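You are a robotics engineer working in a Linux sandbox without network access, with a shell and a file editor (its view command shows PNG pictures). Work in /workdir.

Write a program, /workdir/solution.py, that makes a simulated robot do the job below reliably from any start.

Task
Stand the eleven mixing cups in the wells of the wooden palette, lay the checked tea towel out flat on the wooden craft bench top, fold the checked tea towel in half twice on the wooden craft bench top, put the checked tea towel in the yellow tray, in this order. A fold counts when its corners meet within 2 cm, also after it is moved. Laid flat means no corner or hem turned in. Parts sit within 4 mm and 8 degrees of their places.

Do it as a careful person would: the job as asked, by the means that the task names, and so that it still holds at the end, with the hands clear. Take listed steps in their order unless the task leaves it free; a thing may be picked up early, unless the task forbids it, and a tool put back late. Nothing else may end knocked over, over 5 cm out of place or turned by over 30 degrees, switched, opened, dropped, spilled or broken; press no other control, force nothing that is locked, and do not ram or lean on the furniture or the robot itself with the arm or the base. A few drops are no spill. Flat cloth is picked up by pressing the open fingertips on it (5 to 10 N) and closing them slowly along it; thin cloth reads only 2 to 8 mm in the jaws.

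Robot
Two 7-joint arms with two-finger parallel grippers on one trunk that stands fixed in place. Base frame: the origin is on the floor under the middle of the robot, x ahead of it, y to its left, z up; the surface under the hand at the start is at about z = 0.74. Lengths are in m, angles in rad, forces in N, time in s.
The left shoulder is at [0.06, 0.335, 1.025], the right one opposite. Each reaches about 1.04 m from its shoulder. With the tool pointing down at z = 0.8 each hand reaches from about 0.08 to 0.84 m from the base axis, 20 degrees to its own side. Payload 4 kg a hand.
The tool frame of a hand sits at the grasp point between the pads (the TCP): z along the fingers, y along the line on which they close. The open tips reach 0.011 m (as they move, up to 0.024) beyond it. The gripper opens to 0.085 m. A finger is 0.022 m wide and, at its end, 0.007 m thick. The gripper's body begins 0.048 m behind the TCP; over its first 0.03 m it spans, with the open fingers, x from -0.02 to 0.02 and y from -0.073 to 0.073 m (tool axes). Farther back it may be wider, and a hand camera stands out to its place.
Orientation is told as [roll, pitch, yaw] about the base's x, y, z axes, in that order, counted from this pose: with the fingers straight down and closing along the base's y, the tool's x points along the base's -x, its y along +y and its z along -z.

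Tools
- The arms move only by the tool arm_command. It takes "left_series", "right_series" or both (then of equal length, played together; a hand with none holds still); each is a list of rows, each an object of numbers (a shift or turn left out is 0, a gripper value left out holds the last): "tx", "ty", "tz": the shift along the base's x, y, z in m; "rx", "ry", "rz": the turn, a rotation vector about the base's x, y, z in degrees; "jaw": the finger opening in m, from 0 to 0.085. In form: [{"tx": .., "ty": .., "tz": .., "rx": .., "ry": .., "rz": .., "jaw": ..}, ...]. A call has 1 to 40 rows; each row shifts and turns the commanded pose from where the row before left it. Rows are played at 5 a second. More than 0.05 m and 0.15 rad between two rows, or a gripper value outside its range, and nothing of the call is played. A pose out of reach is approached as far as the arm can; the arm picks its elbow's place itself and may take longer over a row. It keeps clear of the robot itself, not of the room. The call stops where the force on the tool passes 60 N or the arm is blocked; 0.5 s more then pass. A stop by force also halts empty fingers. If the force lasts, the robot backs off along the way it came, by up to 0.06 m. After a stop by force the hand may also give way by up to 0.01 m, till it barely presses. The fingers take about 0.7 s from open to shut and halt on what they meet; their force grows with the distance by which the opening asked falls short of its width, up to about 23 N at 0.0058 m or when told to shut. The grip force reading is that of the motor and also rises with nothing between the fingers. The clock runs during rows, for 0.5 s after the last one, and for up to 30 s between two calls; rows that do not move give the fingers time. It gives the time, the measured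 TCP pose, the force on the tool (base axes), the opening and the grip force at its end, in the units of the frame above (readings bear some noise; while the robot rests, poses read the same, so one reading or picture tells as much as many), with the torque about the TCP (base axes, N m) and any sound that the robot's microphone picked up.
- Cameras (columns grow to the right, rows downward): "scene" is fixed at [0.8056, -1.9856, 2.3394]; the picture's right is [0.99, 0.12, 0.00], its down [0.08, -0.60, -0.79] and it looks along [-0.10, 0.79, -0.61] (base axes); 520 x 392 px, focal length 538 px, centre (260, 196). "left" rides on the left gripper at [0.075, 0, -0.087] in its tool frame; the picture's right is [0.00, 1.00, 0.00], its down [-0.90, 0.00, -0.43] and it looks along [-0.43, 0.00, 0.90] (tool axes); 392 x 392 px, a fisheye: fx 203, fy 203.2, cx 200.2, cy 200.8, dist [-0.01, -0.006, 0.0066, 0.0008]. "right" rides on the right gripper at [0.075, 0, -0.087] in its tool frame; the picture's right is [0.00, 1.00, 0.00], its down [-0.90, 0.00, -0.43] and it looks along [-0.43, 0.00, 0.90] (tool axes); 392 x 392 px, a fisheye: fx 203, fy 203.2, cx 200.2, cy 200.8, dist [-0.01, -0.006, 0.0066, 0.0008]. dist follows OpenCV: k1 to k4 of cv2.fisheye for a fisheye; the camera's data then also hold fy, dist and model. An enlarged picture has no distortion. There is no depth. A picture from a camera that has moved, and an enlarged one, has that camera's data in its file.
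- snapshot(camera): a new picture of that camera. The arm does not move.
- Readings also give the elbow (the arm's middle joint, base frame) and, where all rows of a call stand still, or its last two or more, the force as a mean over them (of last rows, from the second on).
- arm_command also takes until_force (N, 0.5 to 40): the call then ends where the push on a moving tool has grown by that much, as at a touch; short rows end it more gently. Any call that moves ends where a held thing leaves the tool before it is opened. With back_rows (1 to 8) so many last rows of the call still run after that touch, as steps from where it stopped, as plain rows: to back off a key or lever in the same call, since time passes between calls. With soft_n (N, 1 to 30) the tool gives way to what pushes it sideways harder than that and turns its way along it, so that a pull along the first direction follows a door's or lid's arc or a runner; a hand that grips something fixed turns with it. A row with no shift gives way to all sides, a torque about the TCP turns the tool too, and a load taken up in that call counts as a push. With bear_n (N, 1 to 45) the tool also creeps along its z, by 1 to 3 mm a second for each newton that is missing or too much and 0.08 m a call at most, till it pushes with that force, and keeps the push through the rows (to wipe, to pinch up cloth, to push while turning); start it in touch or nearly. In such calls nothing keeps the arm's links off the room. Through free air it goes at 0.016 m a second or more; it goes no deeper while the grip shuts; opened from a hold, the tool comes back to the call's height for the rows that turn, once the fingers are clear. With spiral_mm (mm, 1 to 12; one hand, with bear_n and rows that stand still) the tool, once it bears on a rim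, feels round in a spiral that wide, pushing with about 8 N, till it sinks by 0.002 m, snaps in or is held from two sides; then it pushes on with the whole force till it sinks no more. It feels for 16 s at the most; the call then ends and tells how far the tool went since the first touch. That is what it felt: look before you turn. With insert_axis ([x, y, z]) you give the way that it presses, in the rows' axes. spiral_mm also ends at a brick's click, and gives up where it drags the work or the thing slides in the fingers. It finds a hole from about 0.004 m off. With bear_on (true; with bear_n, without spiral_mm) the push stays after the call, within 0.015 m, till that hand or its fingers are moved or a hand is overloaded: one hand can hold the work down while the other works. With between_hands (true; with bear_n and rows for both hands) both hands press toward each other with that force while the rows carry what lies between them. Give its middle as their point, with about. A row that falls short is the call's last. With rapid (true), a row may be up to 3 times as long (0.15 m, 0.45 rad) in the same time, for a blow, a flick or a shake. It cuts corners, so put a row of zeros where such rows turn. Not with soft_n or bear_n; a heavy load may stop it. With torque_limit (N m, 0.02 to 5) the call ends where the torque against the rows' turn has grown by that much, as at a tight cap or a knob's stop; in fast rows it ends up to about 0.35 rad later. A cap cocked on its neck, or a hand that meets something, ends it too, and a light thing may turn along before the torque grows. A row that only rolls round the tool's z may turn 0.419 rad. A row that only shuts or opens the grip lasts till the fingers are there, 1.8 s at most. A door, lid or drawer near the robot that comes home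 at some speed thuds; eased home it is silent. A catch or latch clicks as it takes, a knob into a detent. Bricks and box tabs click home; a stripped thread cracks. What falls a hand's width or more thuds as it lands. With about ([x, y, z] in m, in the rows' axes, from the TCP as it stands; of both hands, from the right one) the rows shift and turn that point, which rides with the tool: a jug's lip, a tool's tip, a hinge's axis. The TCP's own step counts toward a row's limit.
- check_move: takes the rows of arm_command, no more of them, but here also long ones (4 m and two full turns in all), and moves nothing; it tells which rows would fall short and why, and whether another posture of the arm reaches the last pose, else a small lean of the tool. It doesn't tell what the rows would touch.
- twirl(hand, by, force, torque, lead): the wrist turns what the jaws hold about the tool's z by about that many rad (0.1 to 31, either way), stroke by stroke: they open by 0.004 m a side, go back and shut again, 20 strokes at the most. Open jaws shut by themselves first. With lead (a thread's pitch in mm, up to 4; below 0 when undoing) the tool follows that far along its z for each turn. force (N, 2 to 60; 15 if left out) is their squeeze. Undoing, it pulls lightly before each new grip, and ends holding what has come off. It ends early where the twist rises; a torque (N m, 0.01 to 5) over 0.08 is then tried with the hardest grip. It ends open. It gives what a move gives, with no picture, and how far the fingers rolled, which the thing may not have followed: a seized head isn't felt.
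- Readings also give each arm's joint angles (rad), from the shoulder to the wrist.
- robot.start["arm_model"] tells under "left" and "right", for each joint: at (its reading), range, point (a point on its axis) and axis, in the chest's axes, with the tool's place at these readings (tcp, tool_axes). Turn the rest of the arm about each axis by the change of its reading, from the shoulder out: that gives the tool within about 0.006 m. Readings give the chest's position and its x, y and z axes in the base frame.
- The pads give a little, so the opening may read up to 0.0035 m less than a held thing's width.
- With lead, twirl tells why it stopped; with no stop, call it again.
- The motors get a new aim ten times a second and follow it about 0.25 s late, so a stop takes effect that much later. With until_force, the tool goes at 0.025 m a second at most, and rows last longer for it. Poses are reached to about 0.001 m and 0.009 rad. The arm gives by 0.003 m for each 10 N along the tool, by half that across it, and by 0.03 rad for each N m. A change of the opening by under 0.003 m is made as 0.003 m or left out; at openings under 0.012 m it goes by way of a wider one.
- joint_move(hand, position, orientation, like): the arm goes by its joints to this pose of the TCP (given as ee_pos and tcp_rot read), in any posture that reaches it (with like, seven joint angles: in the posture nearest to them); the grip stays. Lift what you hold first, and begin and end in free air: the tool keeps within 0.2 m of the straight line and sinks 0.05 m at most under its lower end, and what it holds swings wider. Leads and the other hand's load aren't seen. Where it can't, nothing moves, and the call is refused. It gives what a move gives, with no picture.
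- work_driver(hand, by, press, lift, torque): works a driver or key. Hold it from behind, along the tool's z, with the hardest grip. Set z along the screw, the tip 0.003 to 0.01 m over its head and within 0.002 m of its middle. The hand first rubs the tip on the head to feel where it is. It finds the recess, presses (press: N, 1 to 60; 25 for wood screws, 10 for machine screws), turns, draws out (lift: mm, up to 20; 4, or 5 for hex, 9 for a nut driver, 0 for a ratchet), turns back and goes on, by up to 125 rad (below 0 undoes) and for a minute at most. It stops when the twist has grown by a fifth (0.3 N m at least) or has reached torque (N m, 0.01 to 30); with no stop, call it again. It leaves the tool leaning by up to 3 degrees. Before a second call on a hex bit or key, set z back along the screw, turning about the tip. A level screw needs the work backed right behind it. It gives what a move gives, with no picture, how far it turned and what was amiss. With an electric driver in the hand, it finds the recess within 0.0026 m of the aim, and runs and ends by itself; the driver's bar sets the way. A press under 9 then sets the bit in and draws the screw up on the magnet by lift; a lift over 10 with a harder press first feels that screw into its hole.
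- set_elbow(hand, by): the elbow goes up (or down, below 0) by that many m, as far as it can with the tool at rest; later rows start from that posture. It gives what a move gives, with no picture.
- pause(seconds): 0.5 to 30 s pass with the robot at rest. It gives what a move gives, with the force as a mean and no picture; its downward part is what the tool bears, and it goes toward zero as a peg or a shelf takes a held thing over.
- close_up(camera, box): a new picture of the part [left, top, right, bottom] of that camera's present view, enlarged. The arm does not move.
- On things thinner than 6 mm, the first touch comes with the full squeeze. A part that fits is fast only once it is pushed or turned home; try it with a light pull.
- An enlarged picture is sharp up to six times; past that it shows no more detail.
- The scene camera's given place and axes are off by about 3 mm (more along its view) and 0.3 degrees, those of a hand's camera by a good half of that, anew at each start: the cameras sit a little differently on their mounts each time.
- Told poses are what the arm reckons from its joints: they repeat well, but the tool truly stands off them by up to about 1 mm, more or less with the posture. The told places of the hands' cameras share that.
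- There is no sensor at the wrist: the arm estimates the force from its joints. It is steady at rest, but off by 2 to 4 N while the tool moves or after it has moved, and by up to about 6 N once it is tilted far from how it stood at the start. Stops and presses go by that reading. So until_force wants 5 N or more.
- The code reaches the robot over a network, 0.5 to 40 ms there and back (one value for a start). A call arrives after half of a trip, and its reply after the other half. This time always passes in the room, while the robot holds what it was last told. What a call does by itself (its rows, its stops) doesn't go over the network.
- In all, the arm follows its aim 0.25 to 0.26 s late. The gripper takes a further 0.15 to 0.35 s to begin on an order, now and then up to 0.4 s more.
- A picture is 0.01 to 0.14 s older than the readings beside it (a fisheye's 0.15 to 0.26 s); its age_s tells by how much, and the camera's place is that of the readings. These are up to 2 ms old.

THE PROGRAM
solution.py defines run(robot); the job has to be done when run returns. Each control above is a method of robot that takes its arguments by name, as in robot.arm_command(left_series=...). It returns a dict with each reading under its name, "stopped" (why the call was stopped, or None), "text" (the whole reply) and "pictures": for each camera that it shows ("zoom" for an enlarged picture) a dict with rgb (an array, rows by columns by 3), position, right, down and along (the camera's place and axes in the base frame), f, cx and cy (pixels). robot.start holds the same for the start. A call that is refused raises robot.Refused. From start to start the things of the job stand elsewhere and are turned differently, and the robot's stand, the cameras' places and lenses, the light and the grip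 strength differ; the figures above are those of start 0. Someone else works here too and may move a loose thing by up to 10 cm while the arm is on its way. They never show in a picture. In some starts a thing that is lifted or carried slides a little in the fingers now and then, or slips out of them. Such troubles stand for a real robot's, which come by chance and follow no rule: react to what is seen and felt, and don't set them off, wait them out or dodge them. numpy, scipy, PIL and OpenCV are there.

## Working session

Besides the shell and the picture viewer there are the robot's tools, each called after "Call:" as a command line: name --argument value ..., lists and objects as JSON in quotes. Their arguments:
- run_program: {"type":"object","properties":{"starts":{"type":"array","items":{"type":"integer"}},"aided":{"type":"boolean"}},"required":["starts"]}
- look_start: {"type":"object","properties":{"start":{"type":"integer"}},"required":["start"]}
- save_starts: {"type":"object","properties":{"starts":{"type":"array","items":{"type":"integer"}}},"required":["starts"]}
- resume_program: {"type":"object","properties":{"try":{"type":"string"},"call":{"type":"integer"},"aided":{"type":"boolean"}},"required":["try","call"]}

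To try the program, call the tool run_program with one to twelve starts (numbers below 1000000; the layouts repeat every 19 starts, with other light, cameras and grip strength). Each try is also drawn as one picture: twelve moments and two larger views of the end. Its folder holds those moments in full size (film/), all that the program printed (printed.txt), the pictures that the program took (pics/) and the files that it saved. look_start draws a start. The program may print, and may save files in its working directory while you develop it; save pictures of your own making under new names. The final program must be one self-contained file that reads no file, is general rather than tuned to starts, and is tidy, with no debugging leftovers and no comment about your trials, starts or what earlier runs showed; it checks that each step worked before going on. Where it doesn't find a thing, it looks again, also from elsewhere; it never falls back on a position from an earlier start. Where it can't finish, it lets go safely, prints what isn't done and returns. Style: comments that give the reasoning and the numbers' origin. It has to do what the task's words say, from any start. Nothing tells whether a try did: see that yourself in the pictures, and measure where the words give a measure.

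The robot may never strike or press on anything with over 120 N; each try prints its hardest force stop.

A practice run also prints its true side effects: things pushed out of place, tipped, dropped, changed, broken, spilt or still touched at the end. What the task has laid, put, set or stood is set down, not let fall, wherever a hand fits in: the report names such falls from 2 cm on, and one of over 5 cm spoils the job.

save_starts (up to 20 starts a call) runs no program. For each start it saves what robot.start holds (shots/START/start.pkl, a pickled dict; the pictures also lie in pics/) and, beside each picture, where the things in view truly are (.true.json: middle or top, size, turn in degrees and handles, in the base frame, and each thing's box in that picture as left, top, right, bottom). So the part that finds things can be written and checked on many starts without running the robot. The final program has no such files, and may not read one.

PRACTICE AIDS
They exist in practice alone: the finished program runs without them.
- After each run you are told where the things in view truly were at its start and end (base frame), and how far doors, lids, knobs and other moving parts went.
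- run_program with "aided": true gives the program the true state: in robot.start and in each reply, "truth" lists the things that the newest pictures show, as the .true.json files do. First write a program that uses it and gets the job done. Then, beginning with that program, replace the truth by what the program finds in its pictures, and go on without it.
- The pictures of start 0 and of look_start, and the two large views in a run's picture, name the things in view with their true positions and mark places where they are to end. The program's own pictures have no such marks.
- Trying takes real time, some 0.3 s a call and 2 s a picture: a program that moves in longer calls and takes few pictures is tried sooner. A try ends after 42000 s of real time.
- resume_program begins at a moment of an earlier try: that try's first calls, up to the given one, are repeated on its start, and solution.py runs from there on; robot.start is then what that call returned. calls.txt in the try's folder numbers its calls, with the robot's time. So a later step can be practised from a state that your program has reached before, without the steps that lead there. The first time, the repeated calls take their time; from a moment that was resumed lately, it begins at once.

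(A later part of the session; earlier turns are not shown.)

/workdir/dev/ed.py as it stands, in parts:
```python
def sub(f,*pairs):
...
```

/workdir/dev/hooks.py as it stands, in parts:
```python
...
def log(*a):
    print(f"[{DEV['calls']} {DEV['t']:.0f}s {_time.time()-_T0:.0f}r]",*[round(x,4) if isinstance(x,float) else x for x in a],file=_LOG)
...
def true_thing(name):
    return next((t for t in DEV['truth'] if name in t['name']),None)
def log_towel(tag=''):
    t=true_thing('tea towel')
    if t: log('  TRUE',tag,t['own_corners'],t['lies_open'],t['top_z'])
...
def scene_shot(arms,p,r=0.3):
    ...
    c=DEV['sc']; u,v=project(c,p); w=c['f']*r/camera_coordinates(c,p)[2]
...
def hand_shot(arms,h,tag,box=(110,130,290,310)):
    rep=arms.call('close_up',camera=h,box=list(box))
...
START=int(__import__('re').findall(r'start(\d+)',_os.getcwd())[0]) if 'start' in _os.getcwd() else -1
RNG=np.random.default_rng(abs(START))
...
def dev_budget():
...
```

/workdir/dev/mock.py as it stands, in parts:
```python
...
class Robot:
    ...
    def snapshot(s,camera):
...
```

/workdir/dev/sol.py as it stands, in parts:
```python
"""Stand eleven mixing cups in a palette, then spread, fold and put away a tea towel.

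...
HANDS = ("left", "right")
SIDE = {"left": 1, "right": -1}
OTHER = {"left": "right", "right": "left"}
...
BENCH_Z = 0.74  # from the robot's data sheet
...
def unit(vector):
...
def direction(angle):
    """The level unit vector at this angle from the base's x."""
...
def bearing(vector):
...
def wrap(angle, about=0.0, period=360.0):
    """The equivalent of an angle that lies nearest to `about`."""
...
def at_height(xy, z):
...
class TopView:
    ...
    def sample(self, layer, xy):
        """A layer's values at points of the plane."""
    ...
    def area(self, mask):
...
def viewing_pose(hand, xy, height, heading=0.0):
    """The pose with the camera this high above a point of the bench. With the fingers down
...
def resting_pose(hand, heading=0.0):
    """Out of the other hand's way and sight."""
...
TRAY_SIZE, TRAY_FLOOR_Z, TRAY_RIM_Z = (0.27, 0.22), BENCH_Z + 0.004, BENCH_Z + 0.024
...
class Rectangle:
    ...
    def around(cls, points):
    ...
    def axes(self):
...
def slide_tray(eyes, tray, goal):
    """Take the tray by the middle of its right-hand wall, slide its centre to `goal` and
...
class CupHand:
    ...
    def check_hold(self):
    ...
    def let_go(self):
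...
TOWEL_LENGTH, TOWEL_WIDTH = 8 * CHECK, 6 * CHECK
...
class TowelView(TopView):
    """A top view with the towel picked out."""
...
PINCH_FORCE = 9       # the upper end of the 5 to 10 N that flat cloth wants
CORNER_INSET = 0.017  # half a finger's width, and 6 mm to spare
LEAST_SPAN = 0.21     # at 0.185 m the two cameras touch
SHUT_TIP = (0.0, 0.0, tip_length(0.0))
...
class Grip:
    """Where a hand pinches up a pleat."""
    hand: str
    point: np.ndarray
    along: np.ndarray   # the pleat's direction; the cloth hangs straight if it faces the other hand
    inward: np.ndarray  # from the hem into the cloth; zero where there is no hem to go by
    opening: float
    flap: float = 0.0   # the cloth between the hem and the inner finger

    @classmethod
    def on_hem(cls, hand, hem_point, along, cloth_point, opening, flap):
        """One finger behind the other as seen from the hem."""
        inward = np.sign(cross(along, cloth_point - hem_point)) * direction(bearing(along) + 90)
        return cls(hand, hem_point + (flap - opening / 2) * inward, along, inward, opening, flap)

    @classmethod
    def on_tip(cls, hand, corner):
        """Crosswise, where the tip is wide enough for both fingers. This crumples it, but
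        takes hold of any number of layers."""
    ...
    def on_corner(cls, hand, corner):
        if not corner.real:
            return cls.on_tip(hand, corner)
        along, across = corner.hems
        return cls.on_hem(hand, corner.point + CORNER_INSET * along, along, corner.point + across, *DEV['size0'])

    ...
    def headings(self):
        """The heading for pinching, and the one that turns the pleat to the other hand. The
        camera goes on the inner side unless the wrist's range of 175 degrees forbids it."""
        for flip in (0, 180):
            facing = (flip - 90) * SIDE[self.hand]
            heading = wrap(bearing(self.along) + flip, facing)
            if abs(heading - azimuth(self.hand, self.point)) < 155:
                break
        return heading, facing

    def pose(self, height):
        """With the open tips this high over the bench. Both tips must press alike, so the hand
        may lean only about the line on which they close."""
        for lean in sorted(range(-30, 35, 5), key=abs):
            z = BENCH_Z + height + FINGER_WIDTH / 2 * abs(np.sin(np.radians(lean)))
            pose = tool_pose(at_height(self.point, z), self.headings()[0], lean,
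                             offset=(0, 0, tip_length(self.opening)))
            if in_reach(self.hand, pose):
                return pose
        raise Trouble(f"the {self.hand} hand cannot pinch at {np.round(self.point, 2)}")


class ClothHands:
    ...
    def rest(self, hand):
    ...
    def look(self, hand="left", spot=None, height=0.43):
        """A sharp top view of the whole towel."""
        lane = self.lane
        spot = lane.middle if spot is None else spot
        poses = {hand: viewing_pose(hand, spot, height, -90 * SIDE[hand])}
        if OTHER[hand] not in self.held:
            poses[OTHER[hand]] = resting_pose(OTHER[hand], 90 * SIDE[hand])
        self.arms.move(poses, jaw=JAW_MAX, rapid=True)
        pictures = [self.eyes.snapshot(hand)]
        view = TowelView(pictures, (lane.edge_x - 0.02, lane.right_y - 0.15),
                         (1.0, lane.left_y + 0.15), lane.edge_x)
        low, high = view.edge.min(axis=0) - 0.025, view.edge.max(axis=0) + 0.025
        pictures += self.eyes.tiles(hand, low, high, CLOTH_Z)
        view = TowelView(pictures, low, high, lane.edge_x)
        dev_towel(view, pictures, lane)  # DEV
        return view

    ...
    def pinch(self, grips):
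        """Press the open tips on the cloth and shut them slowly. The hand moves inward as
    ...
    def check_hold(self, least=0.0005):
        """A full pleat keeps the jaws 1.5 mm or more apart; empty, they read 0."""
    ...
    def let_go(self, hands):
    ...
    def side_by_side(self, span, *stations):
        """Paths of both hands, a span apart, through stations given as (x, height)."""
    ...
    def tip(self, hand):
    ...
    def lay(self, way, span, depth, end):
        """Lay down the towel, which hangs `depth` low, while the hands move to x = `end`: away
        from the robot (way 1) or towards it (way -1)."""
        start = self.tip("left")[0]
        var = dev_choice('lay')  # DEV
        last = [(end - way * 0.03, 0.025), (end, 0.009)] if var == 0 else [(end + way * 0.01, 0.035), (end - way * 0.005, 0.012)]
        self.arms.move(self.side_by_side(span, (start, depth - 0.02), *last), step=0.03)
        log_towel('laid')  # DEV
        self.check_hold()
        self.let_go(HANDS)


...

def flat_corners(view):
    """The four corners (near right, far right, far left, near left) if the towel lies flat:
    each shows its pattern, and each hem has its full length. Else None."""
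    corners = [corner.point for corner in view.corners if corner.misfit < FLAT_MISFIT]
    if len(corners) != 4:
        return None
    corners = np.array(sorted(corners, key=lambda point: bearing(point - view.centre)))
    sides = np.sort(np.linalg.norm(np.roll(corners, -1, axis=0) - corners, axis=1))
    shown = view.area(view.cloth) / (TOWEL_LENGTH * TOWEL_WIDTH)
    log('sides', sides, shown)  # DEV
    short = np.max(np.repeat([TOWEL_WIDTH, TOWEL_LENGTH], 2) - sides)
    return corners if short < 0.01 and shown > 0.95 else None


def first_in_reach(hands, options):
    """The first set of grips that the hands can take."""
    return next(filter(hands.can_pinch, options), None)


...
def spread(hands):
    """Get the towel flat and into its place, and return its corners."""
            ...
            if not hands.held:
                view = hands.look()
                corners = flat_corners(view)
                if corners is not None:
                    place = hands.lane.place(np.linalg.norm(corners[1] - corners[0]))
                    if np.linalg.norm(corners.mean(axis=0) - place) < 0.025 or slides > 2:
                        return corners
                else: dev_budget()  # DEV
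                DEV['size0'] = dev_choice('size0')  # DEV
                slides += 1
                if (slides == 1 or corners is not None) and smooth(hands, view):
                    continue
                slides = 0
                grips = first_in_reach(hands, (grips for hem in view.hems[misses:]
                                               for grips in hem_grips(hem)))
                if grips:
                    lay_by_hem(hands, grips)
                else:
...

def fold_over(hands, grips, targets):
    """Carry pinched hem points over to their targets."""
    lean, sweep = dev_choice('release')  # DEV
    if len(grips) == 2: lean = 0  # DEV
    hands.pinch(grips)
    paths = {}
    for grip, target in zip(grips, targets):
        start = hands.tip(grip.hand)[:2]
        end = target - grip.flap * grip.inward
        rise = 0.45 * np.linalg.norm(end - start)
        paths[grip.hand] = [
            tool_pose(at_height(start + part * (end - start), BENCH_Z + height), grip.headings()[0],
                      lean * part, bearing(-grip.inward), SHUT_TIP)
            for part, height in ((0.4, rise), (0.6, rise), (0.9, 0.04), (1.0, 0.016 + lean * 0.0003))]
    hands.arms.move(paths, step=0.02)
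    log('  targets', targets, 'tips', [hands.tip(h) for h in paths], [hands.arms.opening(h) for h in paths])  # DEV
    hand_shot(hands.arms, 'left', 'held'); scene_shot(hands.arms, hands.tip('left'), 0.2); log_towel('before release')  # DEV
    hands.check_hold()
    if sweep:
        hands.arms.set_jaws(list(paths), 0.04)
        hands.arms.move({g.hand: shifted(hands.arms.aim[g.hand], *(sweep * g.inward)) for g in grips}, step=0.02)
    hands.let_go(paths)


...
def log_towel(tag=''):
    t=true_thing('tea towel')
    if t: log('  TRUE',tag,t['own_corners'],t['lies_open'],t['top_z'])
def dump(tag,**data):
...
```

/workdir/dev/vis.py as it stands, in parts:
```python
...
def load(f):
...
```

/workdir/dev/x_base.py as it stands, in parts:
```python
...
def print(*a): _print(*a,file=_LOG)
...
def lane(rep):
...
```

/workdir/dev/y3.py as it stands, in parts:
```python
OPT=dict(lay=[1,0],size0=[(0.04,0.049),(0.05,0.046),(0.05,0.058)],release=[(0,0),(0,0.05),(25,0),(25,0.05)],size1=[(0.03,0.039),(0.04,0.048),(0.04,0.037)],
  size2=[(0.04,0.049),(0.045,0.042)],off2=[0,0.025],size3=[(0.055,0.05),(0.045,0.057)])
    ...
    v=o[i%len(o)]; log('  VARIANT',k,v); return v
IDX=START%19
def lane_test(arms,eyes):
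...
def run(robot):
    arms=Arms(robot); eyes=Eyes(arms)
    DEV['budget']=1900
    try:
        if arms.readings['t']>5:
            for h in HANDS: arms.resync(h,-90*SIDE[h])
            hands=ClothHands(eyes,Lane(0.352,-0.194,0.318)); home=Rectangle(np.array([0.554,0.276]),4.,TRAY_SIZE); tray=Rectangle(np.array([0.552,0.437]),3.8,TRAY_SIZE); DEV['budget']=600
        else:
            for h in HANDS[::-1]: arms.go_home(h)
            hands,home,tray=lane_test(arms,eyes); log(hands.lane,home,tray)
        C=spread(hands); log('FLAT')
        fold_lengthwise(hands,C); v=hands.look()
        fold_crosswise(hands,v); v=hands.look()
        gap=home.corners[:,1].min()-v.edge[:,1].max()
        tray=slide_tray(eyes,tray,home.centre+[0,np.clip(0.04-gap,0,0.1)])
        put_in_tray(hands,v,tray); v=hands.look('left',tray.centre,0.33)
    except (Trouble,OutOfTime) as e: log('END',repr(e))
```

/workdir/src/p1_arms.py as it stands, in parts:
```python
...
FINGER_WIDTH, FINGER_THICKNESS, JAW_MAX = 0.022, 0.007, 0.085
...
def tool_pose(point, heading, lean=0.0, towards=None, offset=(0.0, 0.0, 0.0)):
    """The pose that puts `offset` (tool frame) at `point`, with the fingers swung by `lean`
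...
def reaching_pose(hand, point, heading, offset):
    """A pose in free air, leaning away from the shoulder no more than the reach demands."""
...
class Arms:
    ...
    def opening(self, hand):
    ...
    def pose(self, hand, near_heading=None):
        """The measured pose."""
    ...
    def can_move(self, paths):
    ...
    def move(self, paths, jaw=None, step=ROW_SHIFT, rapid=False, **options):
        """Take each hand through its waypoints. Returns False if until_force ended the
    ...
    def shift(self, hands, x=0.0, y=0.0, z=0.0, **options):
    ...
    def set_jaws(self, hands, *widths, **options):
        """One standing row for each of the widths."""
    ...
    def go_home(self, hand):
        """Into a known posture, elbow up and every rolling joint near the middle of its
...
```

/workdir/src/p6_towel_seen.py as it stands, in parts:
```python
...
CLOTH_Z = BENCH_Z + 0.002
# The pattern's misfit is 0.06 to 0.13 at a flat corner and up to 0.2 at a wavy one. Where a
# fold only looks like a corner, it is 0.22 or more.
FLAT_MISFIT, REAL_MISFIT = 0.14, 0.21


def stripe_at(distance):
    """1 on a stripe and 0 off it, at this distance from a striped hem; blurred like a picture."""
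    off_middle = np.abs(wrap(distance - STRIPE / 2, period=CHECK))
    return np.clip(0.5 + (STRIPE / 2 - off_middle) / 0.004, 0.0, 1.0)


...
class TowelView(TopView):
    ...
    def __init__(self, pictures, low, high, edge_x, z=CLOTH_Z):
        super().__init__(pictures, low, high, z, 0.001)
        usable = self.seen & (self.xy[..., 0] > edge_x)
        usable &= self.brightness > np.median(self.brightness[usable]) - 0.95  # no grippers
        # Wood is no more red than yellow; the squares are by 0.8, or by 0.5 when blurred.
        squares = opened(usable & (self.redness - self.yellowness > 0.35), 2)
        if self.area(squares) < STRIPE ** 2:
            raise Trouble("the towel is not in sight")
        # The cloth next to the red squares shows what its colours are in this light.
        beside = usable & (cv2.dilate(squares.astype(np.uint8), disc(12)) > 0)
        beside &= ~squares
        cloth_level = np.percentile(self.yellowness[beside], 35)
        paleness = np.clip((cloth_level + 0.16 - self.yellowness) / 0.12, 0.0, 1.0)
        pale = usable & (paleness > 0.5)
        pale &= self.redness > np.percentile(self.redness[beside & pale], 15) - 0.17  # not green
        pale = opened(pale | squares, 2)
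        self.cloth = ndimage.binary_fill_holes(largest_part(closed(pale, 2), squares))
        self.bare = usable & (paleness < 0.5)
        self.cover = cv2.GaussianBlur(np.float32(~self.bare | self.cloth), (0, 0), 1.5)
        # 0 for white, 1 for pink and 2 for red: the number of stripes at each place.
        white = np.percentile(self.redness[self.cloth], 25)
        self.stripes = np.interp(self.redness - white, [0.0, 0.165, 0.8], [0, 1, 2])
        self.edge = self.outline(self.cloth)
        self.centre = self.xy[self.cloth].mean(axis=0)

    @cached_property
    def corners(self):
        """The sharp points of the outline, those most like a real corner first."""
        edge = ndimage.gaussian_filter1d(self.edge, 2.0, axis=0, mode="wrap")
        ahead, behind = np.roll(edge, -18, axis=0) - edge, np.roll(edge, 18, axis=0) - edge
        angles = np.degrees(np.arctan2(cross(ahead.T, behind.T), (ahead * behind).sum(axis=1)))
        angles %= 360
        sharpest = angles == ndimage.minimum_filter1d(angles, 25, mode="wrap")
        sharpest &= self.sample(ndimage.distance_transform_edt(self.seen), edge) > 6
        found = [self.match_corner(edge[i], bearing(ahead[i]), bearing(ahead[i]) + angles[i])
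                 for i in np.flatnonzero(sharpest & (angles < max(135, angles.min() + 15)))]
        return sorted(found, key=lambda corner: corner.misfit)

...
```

```bash
cd /workdir && cat dev/mock.py dev/ed.py dev/build.py dev/brief.py
```

```text
# smoke test: python3 dev/mock.py START [flat|heap]  (runs /workdir/solution.py on a crude kinematic mock)
import sys,os,pickle,numpy as np,cv2,shutil
from scipy.spatial.transform import Rotation as Rot
sys.path[:0]=['/workdir','/workdir/dev']; import kin,json
S=int(sys.argv[1]); MODE=sys.argv[2] if len(sys.argv)>2 else 'heap'
d=f'/tmp/mock_start{S}'; shutil.rmtree(d,ignore_errors=True); os.makedirs(d); os.chdir(d)
import solution as so
T=kin.layout(S%19); B=np.array(T['cup board']['centre'][:2]); R0=np.diag([-1.,1,-1])
class Robot:
    class Refused(Exception): pass
    def __init__(s):
        s.start=pickle.load(open(f'/workdir/shots/{S%19}/start.pkl','rb')); s.t=0; s.lays=0
        s.p={h:np.array(s.start[h+'_ee_pos']) for h in so.HANDS}; s.R={h:R0.copy() for h in so.HANDS}; s.w={h:0.085 for h in so.HANDS}; s.held={h:None for h in so.HANDS}
        s.tray=so.Rectangle(np.array(T['towel tray']['top'][:2]),T['towel tray']['yaw']+90,(0.27,0.22))
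        s.cups=[dict(t,centre=np.array(t['centre'])) for t in json.load(open(f'/workdir/shots/{S%19}/pics/000_scene.true.json'))['things'] if 'mixing' in t['name']]
        s.stage=dict(heap=0,flat=3)[MODE]
    def towel(s):
        m=np.array([max(B[0]-0.16,0.38)+0.1434,B[1]+0.39]); L,W=0.3904,0.2928
        return [so.Rectangle(m,40,(0.16,0.13)),so.Rectangle(m,40,(0.25,0.2)),so.Rectangle(m,0,(L,W)),so.Rectangle(m,92,(L,W)),so.Rectangle(m-[W/4,0],92,(L,W/2)),so.Rectangle(m-[W/4,L/4],92,(L/2,W/2)),so.Rectangle(s.tray.centre,s.tray.angle,(L/2,W/2))][min(s.stage,6)]
    def truth(s): return [dict(c,centre=c['centre'].tolist()) for c in s.cups]+[dict(name='wooden palette',centre=[B[0]+0.09,B[1],0.758],yaw=-90)]
    def read(s):
        r=dict(t=s.t,stopped=None,text='',pictures={})
        for h in so.HANDS: r.update({h+'_ee_pos':s.p[h].tolist(),h+'_tcp_rot':Rot.from_matrix(s.R[h]@R0.T).as_euler('xyz').tolist(),h+'_gripper_width':s.w[h],h+'_wrist_force':[0,0,0]})
        return r
    def pause(s,seconds): assert 0.5<=seconds<=30; s.t+=seconds; return s.read()
    def check_move(s,**k): json.dumps(k); return dict(stopped=None)
    def joint_move(s,hand,position,orientation,like=None): s.p[hand]=np.array(position); s.R[hand]=Rot.from_euler('xyz',orientation).as_matrix()@R0; s.t+=7; return s.read()
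    def arm_command(s,**k):
        json.dumps(k); m=3 if k.get('rapid') else 1; n={len(v) for q,v in k.items() if 'series' in q}; assert len(n)==1 and 1<=max(n)<=40; s.t+=0.5+0.2*max(n); rel=False
        for h in so.HANDS:
            for r in k.get(h+'_series',[]):
                dp=np.array([r.get(q,0) for q in('tx','ty','tz')]); dr=np.radians([r.get(q,0) for q in('rx','ry','rz')])
                assert np.linalg.norm(dp)<=0.05*m and np.linalg.norm(dr)<=0.15*m,r
                s.p[h]=s.p[h]+dp; s.R[h]=Rot.from_rotvec(dr).as_matrix()@s.R[h]; g=s.p[h]+s.R[h][:,2]*0.016
                if s.held[h]=='tray': s.tray.centre=s.tray.centre+dp[:2]
                elif isinstance(s.held[h],dict): s.held[h]['centre']=g-[0,0,0.005]
                if 'jaw' in r:
                    assert 0<=r['jaw']<=0.085
                    c=min(s.cups,key=lambda c:np.linalg.norm(c['centre']-g))
                    if s.held[h] is None:
                        s.w[h]=r['jaw']
                        if r['jaw']<0.033 and np.linalg.norm(c['centre']-g)<0.012: s.held[h]=c; s.w[h]=0.033
                        elif r['jaw']<0.002 and g[2]<0.77: s.held[h]='tray' if abs(s.tray.outside(g))<0.01 else 'cloth'; s.w[h]=0.003
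                    elif r['jaw']>s.w[h]:
                        if isinstance(s.held[h],dict): s.held[h]['tilt']=0
                        rel|=s.held[h]=='cloth'; s.held[h]=None; s.w[h]=r['jaw']
        s.stage+=rel
        return s.read()
    def render(s,h,xy,**cam):
        A=s.R[h]@np.array([[0,1,0],[-0.903,0,-0.43],[-0.43,0,0.903]]).T; e=s.p[h]+s.R[h]@[0.075,0,-0.087]; D=xy@A.T
        at=lambda z: e[:2]+D[...,:2]*((z-e[2])/np.minimum(D[...,2],-1e-6))[...,None]
        im=np.zeros(D.shape)+[70,68,75]; P=at(0.74); im[(P[...,0]>B[0]-0.21)&(P[...,1]<B[1]+1.02)]=[200,175,132]
        im[so.Rectangle(B,0,(0.35,0.27)).outside(at(0.751))<0]=[70,100,82]; im[s.tray.outside(at(0.764))<0]=[200,160,30]
        tw=s.towel(); P=at(0.742); U=(P-tw.corners[0])@tw.axes.T; m=tw.outside(P)<0; im[m]=np.array([[185,180,170],[175,144,136],[140,60,57]])[((U%0.0488)<0.0145).sum(-1)][m]
        pal=so.Rectangle(B+[0.09,0],90,(0.21,0.148)); P=at(0.765); im[pal.outside(P)<0]=[215,165,105]
        for w in so.well_centres(pal): im[np.linalg.norm(P-w,axis=-1)<0.017]=[160,120,75]
        for c in s.cups:
            if c['centre'][2]+0.03<e[2]: r=np.linalg.norm(at(c['centre'][2]+0.013)-c['centre'][:2],axis=-1); im[r<0.017]=[205,200,192]; im[r<0.0147]=[140,136,130]
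        im=cv2.GaussianBlur(im,(0,0),0.7)+np.random.normal(0,1,im.shape)
        return dict(cam,rgb=np.uint8(im),position=e,right=A[:,0],down=A[:,1],along=A[:,2])
    def snapshot(s,camera):
        u,v=np.meshgrid((np.arange(392)-200)/203,(np.arange(392)-200)/203); r=np.hypot(u,v)+1e-9
        return dict(stopped=None,truth=s.truth(),pictures={camera:s.render(camera,np.dstack([u/r*np.sin(r),v/r*np.sin(r),np.cos(r)]),f=203,fy=203,cx=200,cy=200,dist=[0,0,0,0],model='fisheye')})
    def close_up(s,camera,box):
        camera=camera.replace('scene','left'); json.dumps(box); q=(np.array([[box[i],box[j]] for i in(0,2) for j in(1,3)])-200)/203; r=np.linalg.norm(q,axis=1)[:,None]; q=q/r*np.tan(np.minimum(r,1.2))
        f=392/np.ptp(q,axis=0).max(); cx,cy=196-f*(q.max(0)+q.min(0))/2; u,v=np.meshgrid((np.arange(392)-cx)/f,(np.arange(392)-cy)/f)
        return dict(stopped=None,truth=s.truth(),pictures={'zoom':s.render(camera,np.dstack([u,v,u*0+1]),f=f,cx=cx,cy=cy)})
r=Robot(); so.run(r); print('mock time',r.t); os.system(f'cut -c1-170 log.txt | tail -n {os.environ.get("N",25)}')
def sub(f,*pairs):
    import glob
    f=glob.glob('/workdir/src/'+f+'*')[0] if not f.startswith('dev') else '/workdir/'+f; s=open(f).read()
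    for a,b in zip(pairs[::2],pairs[1::2]):
        if isinstance(a,tuple):
            assert s.count(a[0])==1,(f,a[0],s.count(a[0])); i=s.index(a[0]); j=s.index(a[1],i+1) if a[1] else len(s); s=s[:i]+b+s[j:]
        else:
            assert s.count(a)==1,(f,a,s.count(a)); s=s.replace(a,b)
    open(f,'w').write(s)
import sys,glob
parts=[open(f).read().strip('\n') for f in sorted(glob.glob('/workdir/src/p*.py'))]
s='\n\n\n'.join(parts)+'\n'
if sys.argv[1:]==['final']:
    s=''.join(l for l in s.splitlines(True) if not l.rstrip().endswith('# DEV'))
else:
    open('/workdir/dev/sol.py','w').write(s+open('/workdir/dev/hooks.py').read().replace("open('log.txt','a',buffering=1)","__import__('sys').stdout"))
    s+=open('/workdir/dev/hooks.py').read()+''.join(open(f).read() for f in sys.argv[1:])
compile(s,'solution.py','exec')
open('/workdir/solution.py','w').write(s)
import sys,re,glob
for d in sorted(glob.glob(f'/workdir/runs/{sys.argv[1]}_*'),key=lambda d:int(re.findall(r'start(\d+)',d)[0])):
    out=[]
    for l in open(d+'/log.txt'):
        m=re.match(r'\[(\d+) (\d+)s (\d+)r\] +(.*)',l)
        if not m: continue
        c,t,r,x=m.groups()
        if x.startswith('=='): out.append(f"|{c} "+re.sub(r' Rectangle.*','',x[3:]))
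        elif x.startswith('pinched'): out.append('p'+'/'.join(f'{float(w)*1000:.1f}' for w in re.findall(r'\]\), ([\d.e-]+), array',x)))
        elif x.startswith('stretched'): out.append('s'+x.split()[1][:5])
        elif x.startswith('TROUBLE'): out.append(f'!!{c} '+re.sub(r'stopped in |; the commanded.*|the | hand','',x[8:])[:int(sys.argv[2]) if sys.argv[2:] else 60])
        elif x.startswith(('FLAT','END','DONE','RESULT')): out.append(x[:90])
    print(d.split('start')[1],' '.join(out),f'[{t}s {r}r]')
```

```bash
cd /workdir && cat > /tmp/f.py <<'E'
import sys,glob,pickle; sys.path.insert(0,'/workdir/dev')
import sol,cv2,numpy as np
from sol import *
rows=[]
for f in sorted(glob.glob('runs/010_start*/d*_towel.pkl')+glob.glob('runs/009_start*/d*_towel.pkl')):
    d=pickle.load(open(f,'rb')); t=[t for t in d['truth'] if 'tea towel' in t['name']]
    if not t or t[0]['lies_open']<0.92: continue
    t=t[0]; v=TowelView(d['pictures'],d['low'],d['high'],d['edge_x'])
    C=np.array(t['own_corners'])[:,:2]; ts=np.sort(np.linalg.norm(np.roll(C,-1,0)-C,axis=1)); ideal=np.repeat([TOWEL_WIDTH,TOWEL_LENGTH],2)
    box=Rectangle.around(v.edge)
    K=[min(v.corners,key=lambda k:np.linalg.norm(k.point-c)) for c in box.corners]
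    P=np.array([k.point for k in K]); s=np.sort(np.linalg.norm(np.roll(P,-1,0)-P,axis=1))
    rows.append((np.max(ideal-ts),f"{f[5:8]} {f.split('start')[1][:7]:8} open {t['lies_open']:.2f} top {t['top_z']} trueshort {np.max(ideal-ts):.3f} | short {np.max(ideal-s):.3f} area {v.area(v.cloth)/TOWEL_LENGTH/TOWEL_WIDTH:.3f} misfit {np.round(sorted(k.misfit for k in K),2)}"))
for r in sorted(rows): print(r[1])
E
python3 /tmp/f.py
```

```text
010 9/d009_  open 1.00 top 0.745 trueshort -0.000 | short -0.001 area 1.026 misfit [0.07 0.08 0.09 0.14]
010 5/d009_  open 1.00 top 0.747 trueshort 0.003 | short 0.004 area 1.010 misfit [0.08 0.11 0.14 0.15]
010 1/d005_  open 0.98 top 0.749 trueshort 0.003 | short 0.002 area 1.002 misfit [0.05 0.08 0.1  0.1 ]
010 10/d013  open 1.00 top 0.751 trueshort 0.005 | short -0.002 area 1.040 misfit [0.07 0.08 0.11 0.5 ]
010 4/d009_  open 0.99 top 0.75 trueshort 0.006 | short 0.008 area 1.018 misfit [0.09 0.09 0.09 0.24]
010 0/d007_  open 1.00 top 0.747 trueshort 0.006 | short 0.003 area 1.006 misfit [0.06 0.09 0.1  0.11]
010 10/d011  open 1.00 top 0.75 trueshort 0.006 | short 0.293 area 1.001 misfit [0.08 0.08 0.11 0.11]
010 10/d012  open 1.00 top 0.75 trueshort 0.006 | short 0.293 area 0.998 misfit [0.07 0.07 0.11 0.11]
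010 11/d009  open 1.00 top 0.75 trueshort 0.006 | short -0.001 area 1.025 misfit [0.07 0.08 0.11 0.13]
010 11/d007  open 1.00 top 0.749 trueshort 0.007 | short -0.001 area 1.020 misfit [0.06 0.09 0.13 0.15]
010 5/d007_  open 0.98 top 0.751 trueshort 0.008 | short 0.005 area 0.991 misfit [0.13 0.13 0.15 0.16]
010 3/d010_  open 0.99 top 0.754 trueshort 0.008 | short 0.006 area 1.017 misfit [0.11 0.15 0.22 0.29]
010 2/d005_  open 0.97 top 0.749 trueshort 0.010 | short 0.004 area 0.989 misfit [0.06 0.11 0.13 0.13]
010 10/d009  open 1.00 top 0.754 trueshort 0.011 | short 0.293 area 0.949 misfit [0.11 0.11 0.12 0.12]
010 4/d007_  open 0.99 top 0.754 trueshort 0.012 | short 0.003 area 1.017 misfit [0.06 0.09 0.1  0.21]
010 7/d010_  open 1.00 top 0.746 trueshort 0.012 | short 0.014 area 1.022 misfit [0.08 0.08 0.09 0.22]
009 6/d004_  open 0.96 top 0.752 trueshort 0.015 | short 0.017 area 0.963 misfit [0.07 0.14 0.2  0.23]
009 6/d005_  open 0.96 top 0.752 trueshort 0.015 | short 0.018 area 0.962 misfit [0.07 0.14 0.21 0.23]
010 7/d008_  open 0.99 top 0.75 trueshort 0.015 | short 0.016 area 1.010 misfit [0.07 0.08 0.1  0.22]
010 10/d007  open 0.98 top 0.76 trueshort 0.016 | short 0.293 area 0.933 misfit [0.09 0.09 0.14 0.14]
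010 10/d008  open 0.98 top 0.76 trueshort 0.016 | short 0.293 area 0.932 misfit [0.09 0.09 0.14 0.14]
010 7/d007_  open 0.97 top 0.755 trueshort 0.016 | short 0.015 area 1.011 misfit [0.08 0.09 0.1  0.25]
010 0/d006_  open 0.94 top 0.773 trueshort 0.023 | short 0.027 area 0.943 misfit [0.07 0.09 0.25 0.56]
010 4/d006_  open 0.98 top 0.761 trueshort 0.027 | short 0.024 area 0.998 misfit [0.08 0.09 0.12 0.38]
010 7/d006_  open 0.96 top 0.764 trueshort 0.028 | short 0.030 area 0.979 misfit [0.06 0.08 0.21 0.3 ]
010 12/d007  open 0.95 top 0.756 trueshort 0.036 | short 0.017 area 0.978 misfit [0.07 0.08 0.15 0.19]
010 4/d008_  open 0.95 top 0.764 trueshort 0.042 | short 0.057 area 0.975 misfit [0.09 0.1  0.19 0.35]
010 12/d009  open 0.95 top 0.76 trueshort 0.044 | short 0.020 area 0.966 misfit [0.11 0.14 0.23 0.5 ]
010 3/d009_  open 0.93 top 0.756 trueshort 0.065 | short 0.027 area 0.977 misfit [0.06 0.21 0.23 0.32]
```

```bash
cd /workdir && cat > /tmp/e.py <<'E'
import sys; sys.path.insert(0,'/workdir/dev')
from ed import sub
sub('p6',("# The pattern's misfit is","\n\ndef stripe_at"),'''# The pattern's misfit is 0.06 to 0.13 at a flat corner and up to 0.2 at a wavy one. Where a
# fold only looks like a corner, it is 0.22 or more.
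REAL_MISFIT = 0.21
''',
"        self.centre = self.xy[self.cloth].mean(axis=0)\n",
"        self.centre = self.xy[self.cloth].mean(axis=0)\n        self.cut_off = self.sample(ndimage.distance_transform_edt(self.seen), self.edge) < 6\n",
"        sharpest &= self.sample(ndimage.distance_transform_edt(self.seen), edge) > 6\n","        sharpest &= ~self.cut_off\n")
sub('p7',"*DEV['size0'])","PLEAT_OPENING, DEV['flap'])",
"CORNER_INSET = 0.017 ","PLEAT_OPENING = 0.04  # a narrower pinch raises too little cloth, a wider one bunches it\nCORNER_INSET = 0.017 ",
"    flap: float = 0.0   # the cloth between the hem and the inner finger\n","    flap: float = 0.0   # the cloth between the hem and the inner finger\n    heading: float = None\n    lean: int = 0\n",
"        for flip in (0, 180):\n","        if self.heading is not None:\n            return self.heading, self.heading\n        for flip in (0, 180):\n",
"        for lean in sorted(range(-30, 35, 5), key=abs):\n            z = BENCH_Z","        for lean in sorted(range(-30, 35, 5), key=lambda lean: abs(lean - self.lean)):\n            z = BENCH_Z",
("        poses = {hand: viewing_pose(hand, spot, height, -90","        pictures += self.eyes.tiles"),
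'''        for _ in range(2):
            poses = {hand: viewing_pose(hand, spot, height, -90 * SIDE[hand])}
            if not self.held:
                poses[OTHER[hand]] = resting_pose(OTHER[hand], 90 * SIDE[hand])
            self.arms.move(poses, jaw=JAW_MAX, rapid=True)
            pictures = [self.eyes.snapshot(hand)]
            view = TowelView(pictures, (lane.edge_x - 0.02, spot[1] - 0.4), (1.0, spot[1] + 0.4),
                             lane.edge_x)
            low, high = view.edge.min(axis=0) - 0.025, view.edge.max(axis=0) + 0.025
            if self.held or not view.cut_off.any():
                break
            spot = (low + high + view.edge[view.cut_off].mean(axis=0)) / 3
''',
("        var = dev_choice('lay')","        self.arms.move(self.side_by_side(span, (start"),
'''        var = dev_choice('lay')  # DEV
        last = [(end - way * 0.03, 0.025), (end, 0.009)] if var == 0 else [(end + way * 0.02, 0.028), (end + way * 0.01, 0.012), (end - way * 0.008, 0.004)]
''')
sub('p8',("def flat_corners","def first_in_reach"),'''def flat_corners(view, slack=0.01):
    """The four corners (near right, far right, far left, near left) if the towel lies flat:
    all of it shows, each corner has its pattern and each hem its full length. Else None."""
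    if view.area(view.cloth) < 0.975 * TOWEL_LENGTH * TOWEL_WIDTH:
        return None
    corners = [min(view.corners, key=lambda corner: np.linalg.norm(corner.point - point))
               for point in Rectangle.around(view.edge).corners]
    points = np.array(sorted((corner.point for corner in corners),
                             key=lambda point: bearing(point - view.centre)))
    sides = np.sort(np.linalg.norm(np.roll(points, -1, axis=0) - points, axis=1))
    short = np.max(np.repeat([TOWEL_WIDTH, TOWEL_LENGTH], 2) - sides)
    log('sides', sides, [corner.misfit for corner in corners])  # DEV
    return points if short < slack and max(corner.misfit for corner in corners) < 0.25 else None


''',
"                DEV['size0'] = dev_choice('size0')  # DEV\n","                DEV['flap'] = dev_choice('flap')  # DEV\n",
("def fold_over",None),'''def carry_path(hands, stations, turn=0.0):
    """Paths that take the middle between the holding hands through stations given as
    (point, height above the bench, part of the turn)."""
    tips = {hand: hands.tip(hand)[:2] for hand in hands.held}
    middle = np.mean(list(tips.values()), axis=0)
    paths = {hand: [] for hand in tips}
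    for point, height, part in stations:
        for hand, grip in hands.held.items():
            out = tips[hand] - middle
            xy = point + np.linalg.norm(out) * direction(bearing(out) + part * turn)
            heading = grip.heading + part * turn
            if grip.lean:
                paths[hand].append(tool_pose(at_height(xy, BENCH_Z + height), heading, grip.lean, offset=SHUT_TIP))
            else:
                paths[hand].append(reaching_pose(hand, at_height(xy, BENCH_Z + height), heading, SHUT_TIP))
    return paths


def fold(hands, grips, half, end, way):
    """Lift the towel by its centre line, so that its halves hang against each other, and lay
    them down together. No hem is touched, and the pinched pleat becomes the fold."""
    hands.pinch(grips)
    start = np.mean([grip.point for grip in grips], axis=0)
    drag = dev_choice('drag')  # DEV
    back = end - (half + drag) * way
    hands.arms.move(carry_path(hands, [(start, half + 0.01, 0), (back, half + 0.01, 0)]), step=0.02)
    log_towel('hanging'); log('  tips', [hands.tip(h) for h in hands.held], [hands.arms.opening(h) for h in hands.held])  # DEV
    scene_shot(hands.arms, at_height(back, BENCH_Z + half / 2), 0.18); hand_shot(hands.arms, grips[0].hand, 'held', (70, 60, 330, 320))  # DEV
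    hands.check_hold()
    hands.arms.move(carry_path(hands, [(back, half, 0), (end - 0.02 * way, 0.025, 0), (end, 0.012, 0)]), step=0.02)
    log_towel('before release')  # DEV
    hands.check_hold()
    if dev_choice('sweep'):
        hands.arms.set_jaws(list(hands.held), 0.03)
        hands.arms.shift(list(hands.held), *0.04 * way, step=0.02)
    hands.let_go(hands.held)


def fold_lengthwise(hands, corners):
    near_right, far_right, far_left, near_left = corners
    left, right = (near_left + far_left) / 2, (near_right + far_right) / 2
    along, half = unit(left - right), np.linalg.norm(far_left - near_left) / 2
    log('== fold 1'); w = dev_choice('w1'); inset = dev_choice('inset1')  # DEV
    grips = [Grip("left", left - inset * along, -along, np.zeros(2), w, heading=bearing(-along)),
             Grip("right", right + inset * along, along, np.zeros(2), w, heading=bearing(along))]
    way = direction(bearing(along) - 90)
    fold(hands, grips, half, (left + right) / 2 + 0.05 * way, way)


def fold_crosswise(hands, view):
    strip = Rectangle.around(view.edge)
    log('== fold 2', strip); w = dev_choice('w2'); n = dev_choice('hands2')  # DEV
    way = direction(wrap(strip.angle, 90, 180))
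    across, half = direction(bearing(way) - 90), strip.size[0] / 2
    out = (strip.size[1] / 2 - 0.02) * across
    grips = [Grip("left", strip.centre - out, across, np.zeros(2), w, heading=bearing(across) - 180, lean=-25),
             Grip("right", strip.centre + out, across, np.zeros(2), w, heading=bearing(across))]
    if n == 2 and not hands.arms.can_move({g.hand: [g.pose(0.09), g.pose(0)] for g in grips}): log('TROUBLE two hands refused'); n = 1  # DEV
    if n == 1:
        hands.rest("left")
        grips = [Grip("right", strip.centre - dev_choice('off2') * across, across, np.zeros(2), w, heading=bearing(across))]
    fold(hands, grips, half, strip.centre + 0.02 * way, way)


def put_in_tray(hands, view, tray):
    """Hang the folded towel by its last fold, so that its layers hang alike, and lay it along
    the tray with its open end trailing."""
    packet = Rectangle.around(view.edge)
    log('== carry', packet); size = dev_choice('size3')  # DEV
    side = np.argmax(np.abs(packet.axes[:, 1]))
    along, length = packet.axes[side] * np.sign(packet.axes[side, 1]), packet.size[side]
    grip = Grip.on_hem("left", packet.centre + along * length / 2,
                       direction(bearing(along) - 90), packet.centre, *size)
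    grip.heading = bearing(along) - 90
    hands.pinch([grip])
    hanging = length - grip.flap
    start, way = hands.tip("left")[:2], tray.axes[side]
    tail = tray.centre - way * length / 2
    clear, floor = TRAY_RIM_Z - BENCH_Z + length + 0.015, TRAY_FLOOR_Z - BENCH_Z
    turn = bearing(way) - bearing(along)
    hands.arms.move(carry_path(hands, [(start - 0.5 * hanging * along, clear, 0), (tail, clear, 1)], turn), step=0.025)
    scene_shot(hands.arms, hands.tip('left') - [0, 0, 0.08], 0.18); log_towel('hanging'); log('  tip', hands.tip('left'), hands.arms.opening('left'))  # DEV
    hands.check_hold()
    hands.arms.move(carry_path(hands, [(tail - 0.005 * way, floor + hanging + 0.015, 1),
                                       (tail + (hanging - 0.01) * way, floor + 0.03, 1),
                                       (tail + (hanging + 0.005) * way, floor + 0.014, 1)], turn), step=0.02)
    hands.check_hold()
    log_towel('laid')  # DEV
    hands.let_go(["left"])
''')
sub('dev/y3.py',("OPT=","IDX=START"),'''OPT=dict(lay=[0,2],flap=[0.049,0.037],drag=[0.02,0.05],sweep=[0,1],w1=[0.04],inset1=[0.017,0.05],w2=[0.04,0.048],hands2=[1,2,1],off2=[0,0.02],size3=[(0.055,0.05),(0.04,0.035),(0.07,0.065)])
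def dev_choice(k):
    o=OPT[k]; i=START//19
    i=dict(hands2=i,w2=i//3,drag=i,sweep=i//2,inset1=i//4,off2=i//6,size3=i//2).get(k,RNG.integers(60))
    v=o[i%len(o)]; log('  VARIANT',k,v); return v
def dev_gap(tag):
    C=np.array(true_thing('tea towel')['own_corners']); D=np.linalg.norm(C[:,None]-C,axis=-1)*1000
    log('RESULT',tag,np.sort(D[np.triu_indices(4,1)]).round()[[0,1] if tag==1 else [0,2,5]])
''',
("    DEV['budget']=1900",None),'''    DEV['budget']=1650
    try:
        for h in HANDS[::-1]: arms.go_home(h)
        hands,home,tray=lane_test(arms,eyes); log(hands.lane,home,tray)
        C=spread(hands); log('FLAT')
        fold_lengthwise(hands,C); v=hands.look(); dev_gap(1)
        fold_crosswise(hands,v); v=hands.look(); dev_gap(2)
        DEV['budget']=2300; dev_budget()
        gap=home.corners[:,1].min()-v.edge[:,1].max()
        tray=slide_tray(eyes,tray,home.centre+[0,np.clip(0.03-gap,0,0.1)])
        put_in_tray(hands,v,tray); v=hands.look('left',tray.centre,0.33); dev_gap(3)
    except (Trouble,OutOfTime) as e: log('END',repr(e))
''')
E
python3 /tmp/e.py && python3 dev/build.py dev/y3.py && for s in 20 40 8; do N=45 python3 dev/mock.py $s flat 2>&1 | grep -v -E "look|yellow|green" | tail -22; done
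```

```text
mock time 24.499999999999996
[34 31s 3r] END Trouble('the tray did not slide to where it should')
mock time 30.7
mock time 42.30000000000001
```

```bash
cd /workdir && for s in 20 40 8; do N=12 python3 dev/mock.py $s flat 2>&1 | tail -12; done
```

```text
[6 15s 1r] green board Rectangle(centre=array([ 0.5587, -0.4298]), angle=0.0, size=(0.3465, 0.2685))
[8 16s 1r] green board Rectangle(centre=array([ 0.561 , -0.4305]), angle=0.0, size=(0.34649993896484377, 0.26849993896484375))
[11 18s 1r] yellow tray Rectangle(centre=array([0.5437, 0.1943]), angle=0.0, size=(0.2715, 0.1095))
[13 19s 1r] yellow tray Rectangle(centre=array([0.5453, 0.2025]), angle=0.0, size=(0.27, 0.0945))
[15 20s 1r] yellow tray Rectangle(centre=array([0.5437, 0.1977]), angle=0.0, size=(0.27149993896484376, 0.10349998474121094))
[17 20s 2r] yellow tray Rectangle(centre=array([0.5452, 0.2031]), angle=0.8184637427330017, size=(0.2710866394042969, 0.09504744720458984))
[19 21s 2r] yellow tray Rectangle(centre=array([0.545 , 0.2047]), angle=0.0, size=(0.27, 0.0885))
[21 22s 2r] yellow tray Rectangle(centre=array([0.5435, 0.2017]), angle=0.0, size=(0.26999993896484376, 0.09599998474121094))
[23 23s 2r] yellow tray Rectangle(centre=array([0.5222, 0.2077]), angle=0.0, size=(0.2265, 0.0825))
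[25 24s 2r] yellow tray Rectangle(centre=array([0.544 , 0.2018]), angle=0.0, size=(0.2715, 0.096))
[25 24s 2r] END Trouble('the yellow tray was not found')
mock time 24.499999999999996
[6 15s 1r] green board Rectangle(centre=array([ 0.5095, -0.4801]), angle=-0.261627197265625, size=(0.3480991821289062, 0.2686821594238281))
[8 16s 1r] green board Rectangle(centre=array([ 0.5095, -0.4793]), angle=0.0, size=(0.3479999694824219, 0.2685))
[11 18s 1r] yellow tray Rectangle(centre=array([0.5191, 0.1856]), angle=7.943471908569336, size=(0.2722462158203125, 0.22062998962402344))
[13 19s 1r] yellow tray Rectangle(centre=array([0.5191, 0.1854]), angle=7.943472385406494, size=(0.27210797119140623, 0.22101002502441405))
[18 22s 2r] yellow tray Rectangle(centre=array([0.519 , 0.1854]), angle=7.997473239898682, size=(0.2722108154296875, 0.220994873046875))
[20 23s 2r] yellow tray Rectangle(centre=array([0.5189, 0.1854]), angle=8.004729270935059, size=(0.2720574951171875, 0.22099740600585938))
[25 26s 2r] yellow tray Rectangle(centre=array([0.5189, 0.1853]), angle=7.969613552093506, size=(0.2720567932128906, 0.22119285583496093))
[27 27s 2r] yellow tray Rectangle(centre=array([0.5189, 0.1853]), angle=8.059103965759277, size=(0.27188104248046874, 0.22114813232421876))
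[32 30s 3r] yellow tray Rectangle(centre=array([0.519 , 0.1855]), angle=7.883137226104736, size=(0.27202023315429685, 0.22115931701660158))
[34 31s 3r] yellow tray Rectangle(centre=array([0.5189, 0.1853]), angle=7.943472385406494, size=(0.27190069580078124, 0.2211827392578125))
[34 31s 3r] END Trouble('the tray did not slide to where it should')
mock time 30.7
[11 18s 1r] yellow tray Rectangle(centre=array([0.6079, 0.1401]), angle=-22.49260711669922, size=(0.2161668701171875, 0.13980197143554687))
[13 19s 1r] yellow tray Rectangle(centre=array([0.6191, 0.0879]), angle=-29.054603576660156, size=(0.27142584228515626, 0.2006190643310547))
[18 22s 2r] yellow tray Rectangle(centre=array([0.6203, 0.0898]), angle=-29.054588317871094, size=(0.2720085754394531, 0.19653970336914062))
[20 23s 2r] yellow tray Rectangle(centre=array([0.6199, 0.0892]), angle=-29.054576873779297, size=(0.2712801513671875, 0.19785093688964844))
[22 24s 2r] yellow tray Rectangle(centre=array([0.6079, 0.1401]), angle=-22.49260711669922, size=(0.2161668701171875, 0.13980197143554687))
[24 26s 2r] yellow tray Rectangle(centre=array([0.6199, 0.0894]), angle=-29.054603576660156, size=(0.27142584228515626, 0.19726817321777343))
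[26 26s 2r] yellow tray Rectangle(centre=array([0.6196, 0.0891]), angle=-29.054603576660156, size=(0.27142584228515626, 0.19843370056152343))
[28 27s 3r] yellow tray Rectangle(centre=array([0.6167, 0.0836]), angle=-29.19748306274414, size=(0.2718192138671875, 0.21077735900878905))
[30 28s 3r] yellow tray Rectangle(centre=array([0.62  , 0.0899]), angle=-29.180805206298828, size=(0.27155227661132814, 0.19680140686035155))
[32 29s 3r] yellow tray Rectangle(centre=array([0.6205, 0.0901]), angle=-29.35775375366211, size=(0.272340087890625, 0.1960227508544922))
[32 29s 3r] END Trouble('the yellow tray was not found')
mock time 29.100000000000005
```

```bash
cd /workdir && python3 - <<'E'
import sys; sys.path.insert(0,'/workdir/dev')
from ed import sub
sub('dev/mock.py',"s.stage=dict(heap=0,flat=3)[MODE]","s.stage=0",
"so.Rectangle(m,40,(0.16,0.13))","so.Rectangle(m-[0,0.15],40,(0.16,0.13))",
"rel|=s.held[h]=='cloth';","s.stage=max(s.stage,3*(MODE=='flat' and s.held[h]=='tray')); rel|=s.held[h]=='cloth';")
E
for s in 20 40 8; do N=100 python3 dev/mock.py $s flat 2>&1 | grep -v -E "green|VARIANT" | tail -16; done
```

```text
Traceback (most recent call last):
  File "/workdir/dev/mock.py", line 68, in <module>
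    r=Robot(); so.run(r); print('mock time',r.t); os.system(f'cut -c1-170 log.txt | tail -n {os.environ.get("N",25)}')
               ~~~~~~^^^
  File "/workdir/solution.py", line 1546, in run
    fold_lengthwise(hands,C); v=hands.look(); dev_gap(1)
                                              ~~~~~~~^^^
  File "/workdir/solution.py", line 1529, in dev_gap
    C=np.array(true_thing('tea towel')['own_corners']); D=np.linalg.norm(C[:,None]-C,axis=-1)*1000
               ~~~~~~~~~~~~~~~~~~~~~~~^^^^^^^^^^^^^^^
TypeError: 'NoneType' object is not subscriptable
Traceback (most recent call last):
  File "/workdir/dev/mock.py", line 68, in <module>
    r=Robot(); so.run(r); print('mock time',r.t); os.system(f'cut -c1-170 log.txt | tail -n {os.environ.get("N",25)}')
               ~~~~~~^^^
  File "/workdir/solution.py", line 1546, in run
    fold_lengthwise(hands,C); v=hands.look(); dev_gap(1)
                                              ~~~~~~~^^^
  File "/workdir/solution.py", line 1529, in dev_gap
    C=np.array(true_thing('tea towel')['own_corners']); D=np.linalg.norm(C[:,None]-C,axis=-1)*1000
               ~~~~~~~~~~~~~~~~~~~~~~~^^^^^^^^^^^^^^^
TypeError: 'NoneType' object is not subscriptable
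Traceback (most recent call last):
  File "/workdir/dev/mock.py", line 68, in <module>
    r=Robot(); so.run(r); print('mock time',r.t); os.system(f'cut -c1-170 log.txt | tail -n {os.environ.get("N",25)}')
               ~~~~~~^^^
  File "/workdir/solution.py", line 1546, in run
    fold_lengthwise(hands,C); v=hands.look(); dev_gap(1)
                                              ~~~~~~~^^^
  File "/workdir/solution.py", line 1529, in dev_gap
    C=np.array(true_thing('tea towel')['own_corners']); D=np.linalg.norm(C[:,None]-C,axis=-1)*1000
               ~~~~~~~~~~~~~~~~~~~~~~~^^^^^^^^^^^^^^^
TypeError: 'NoneType' object is not subscriptable
```

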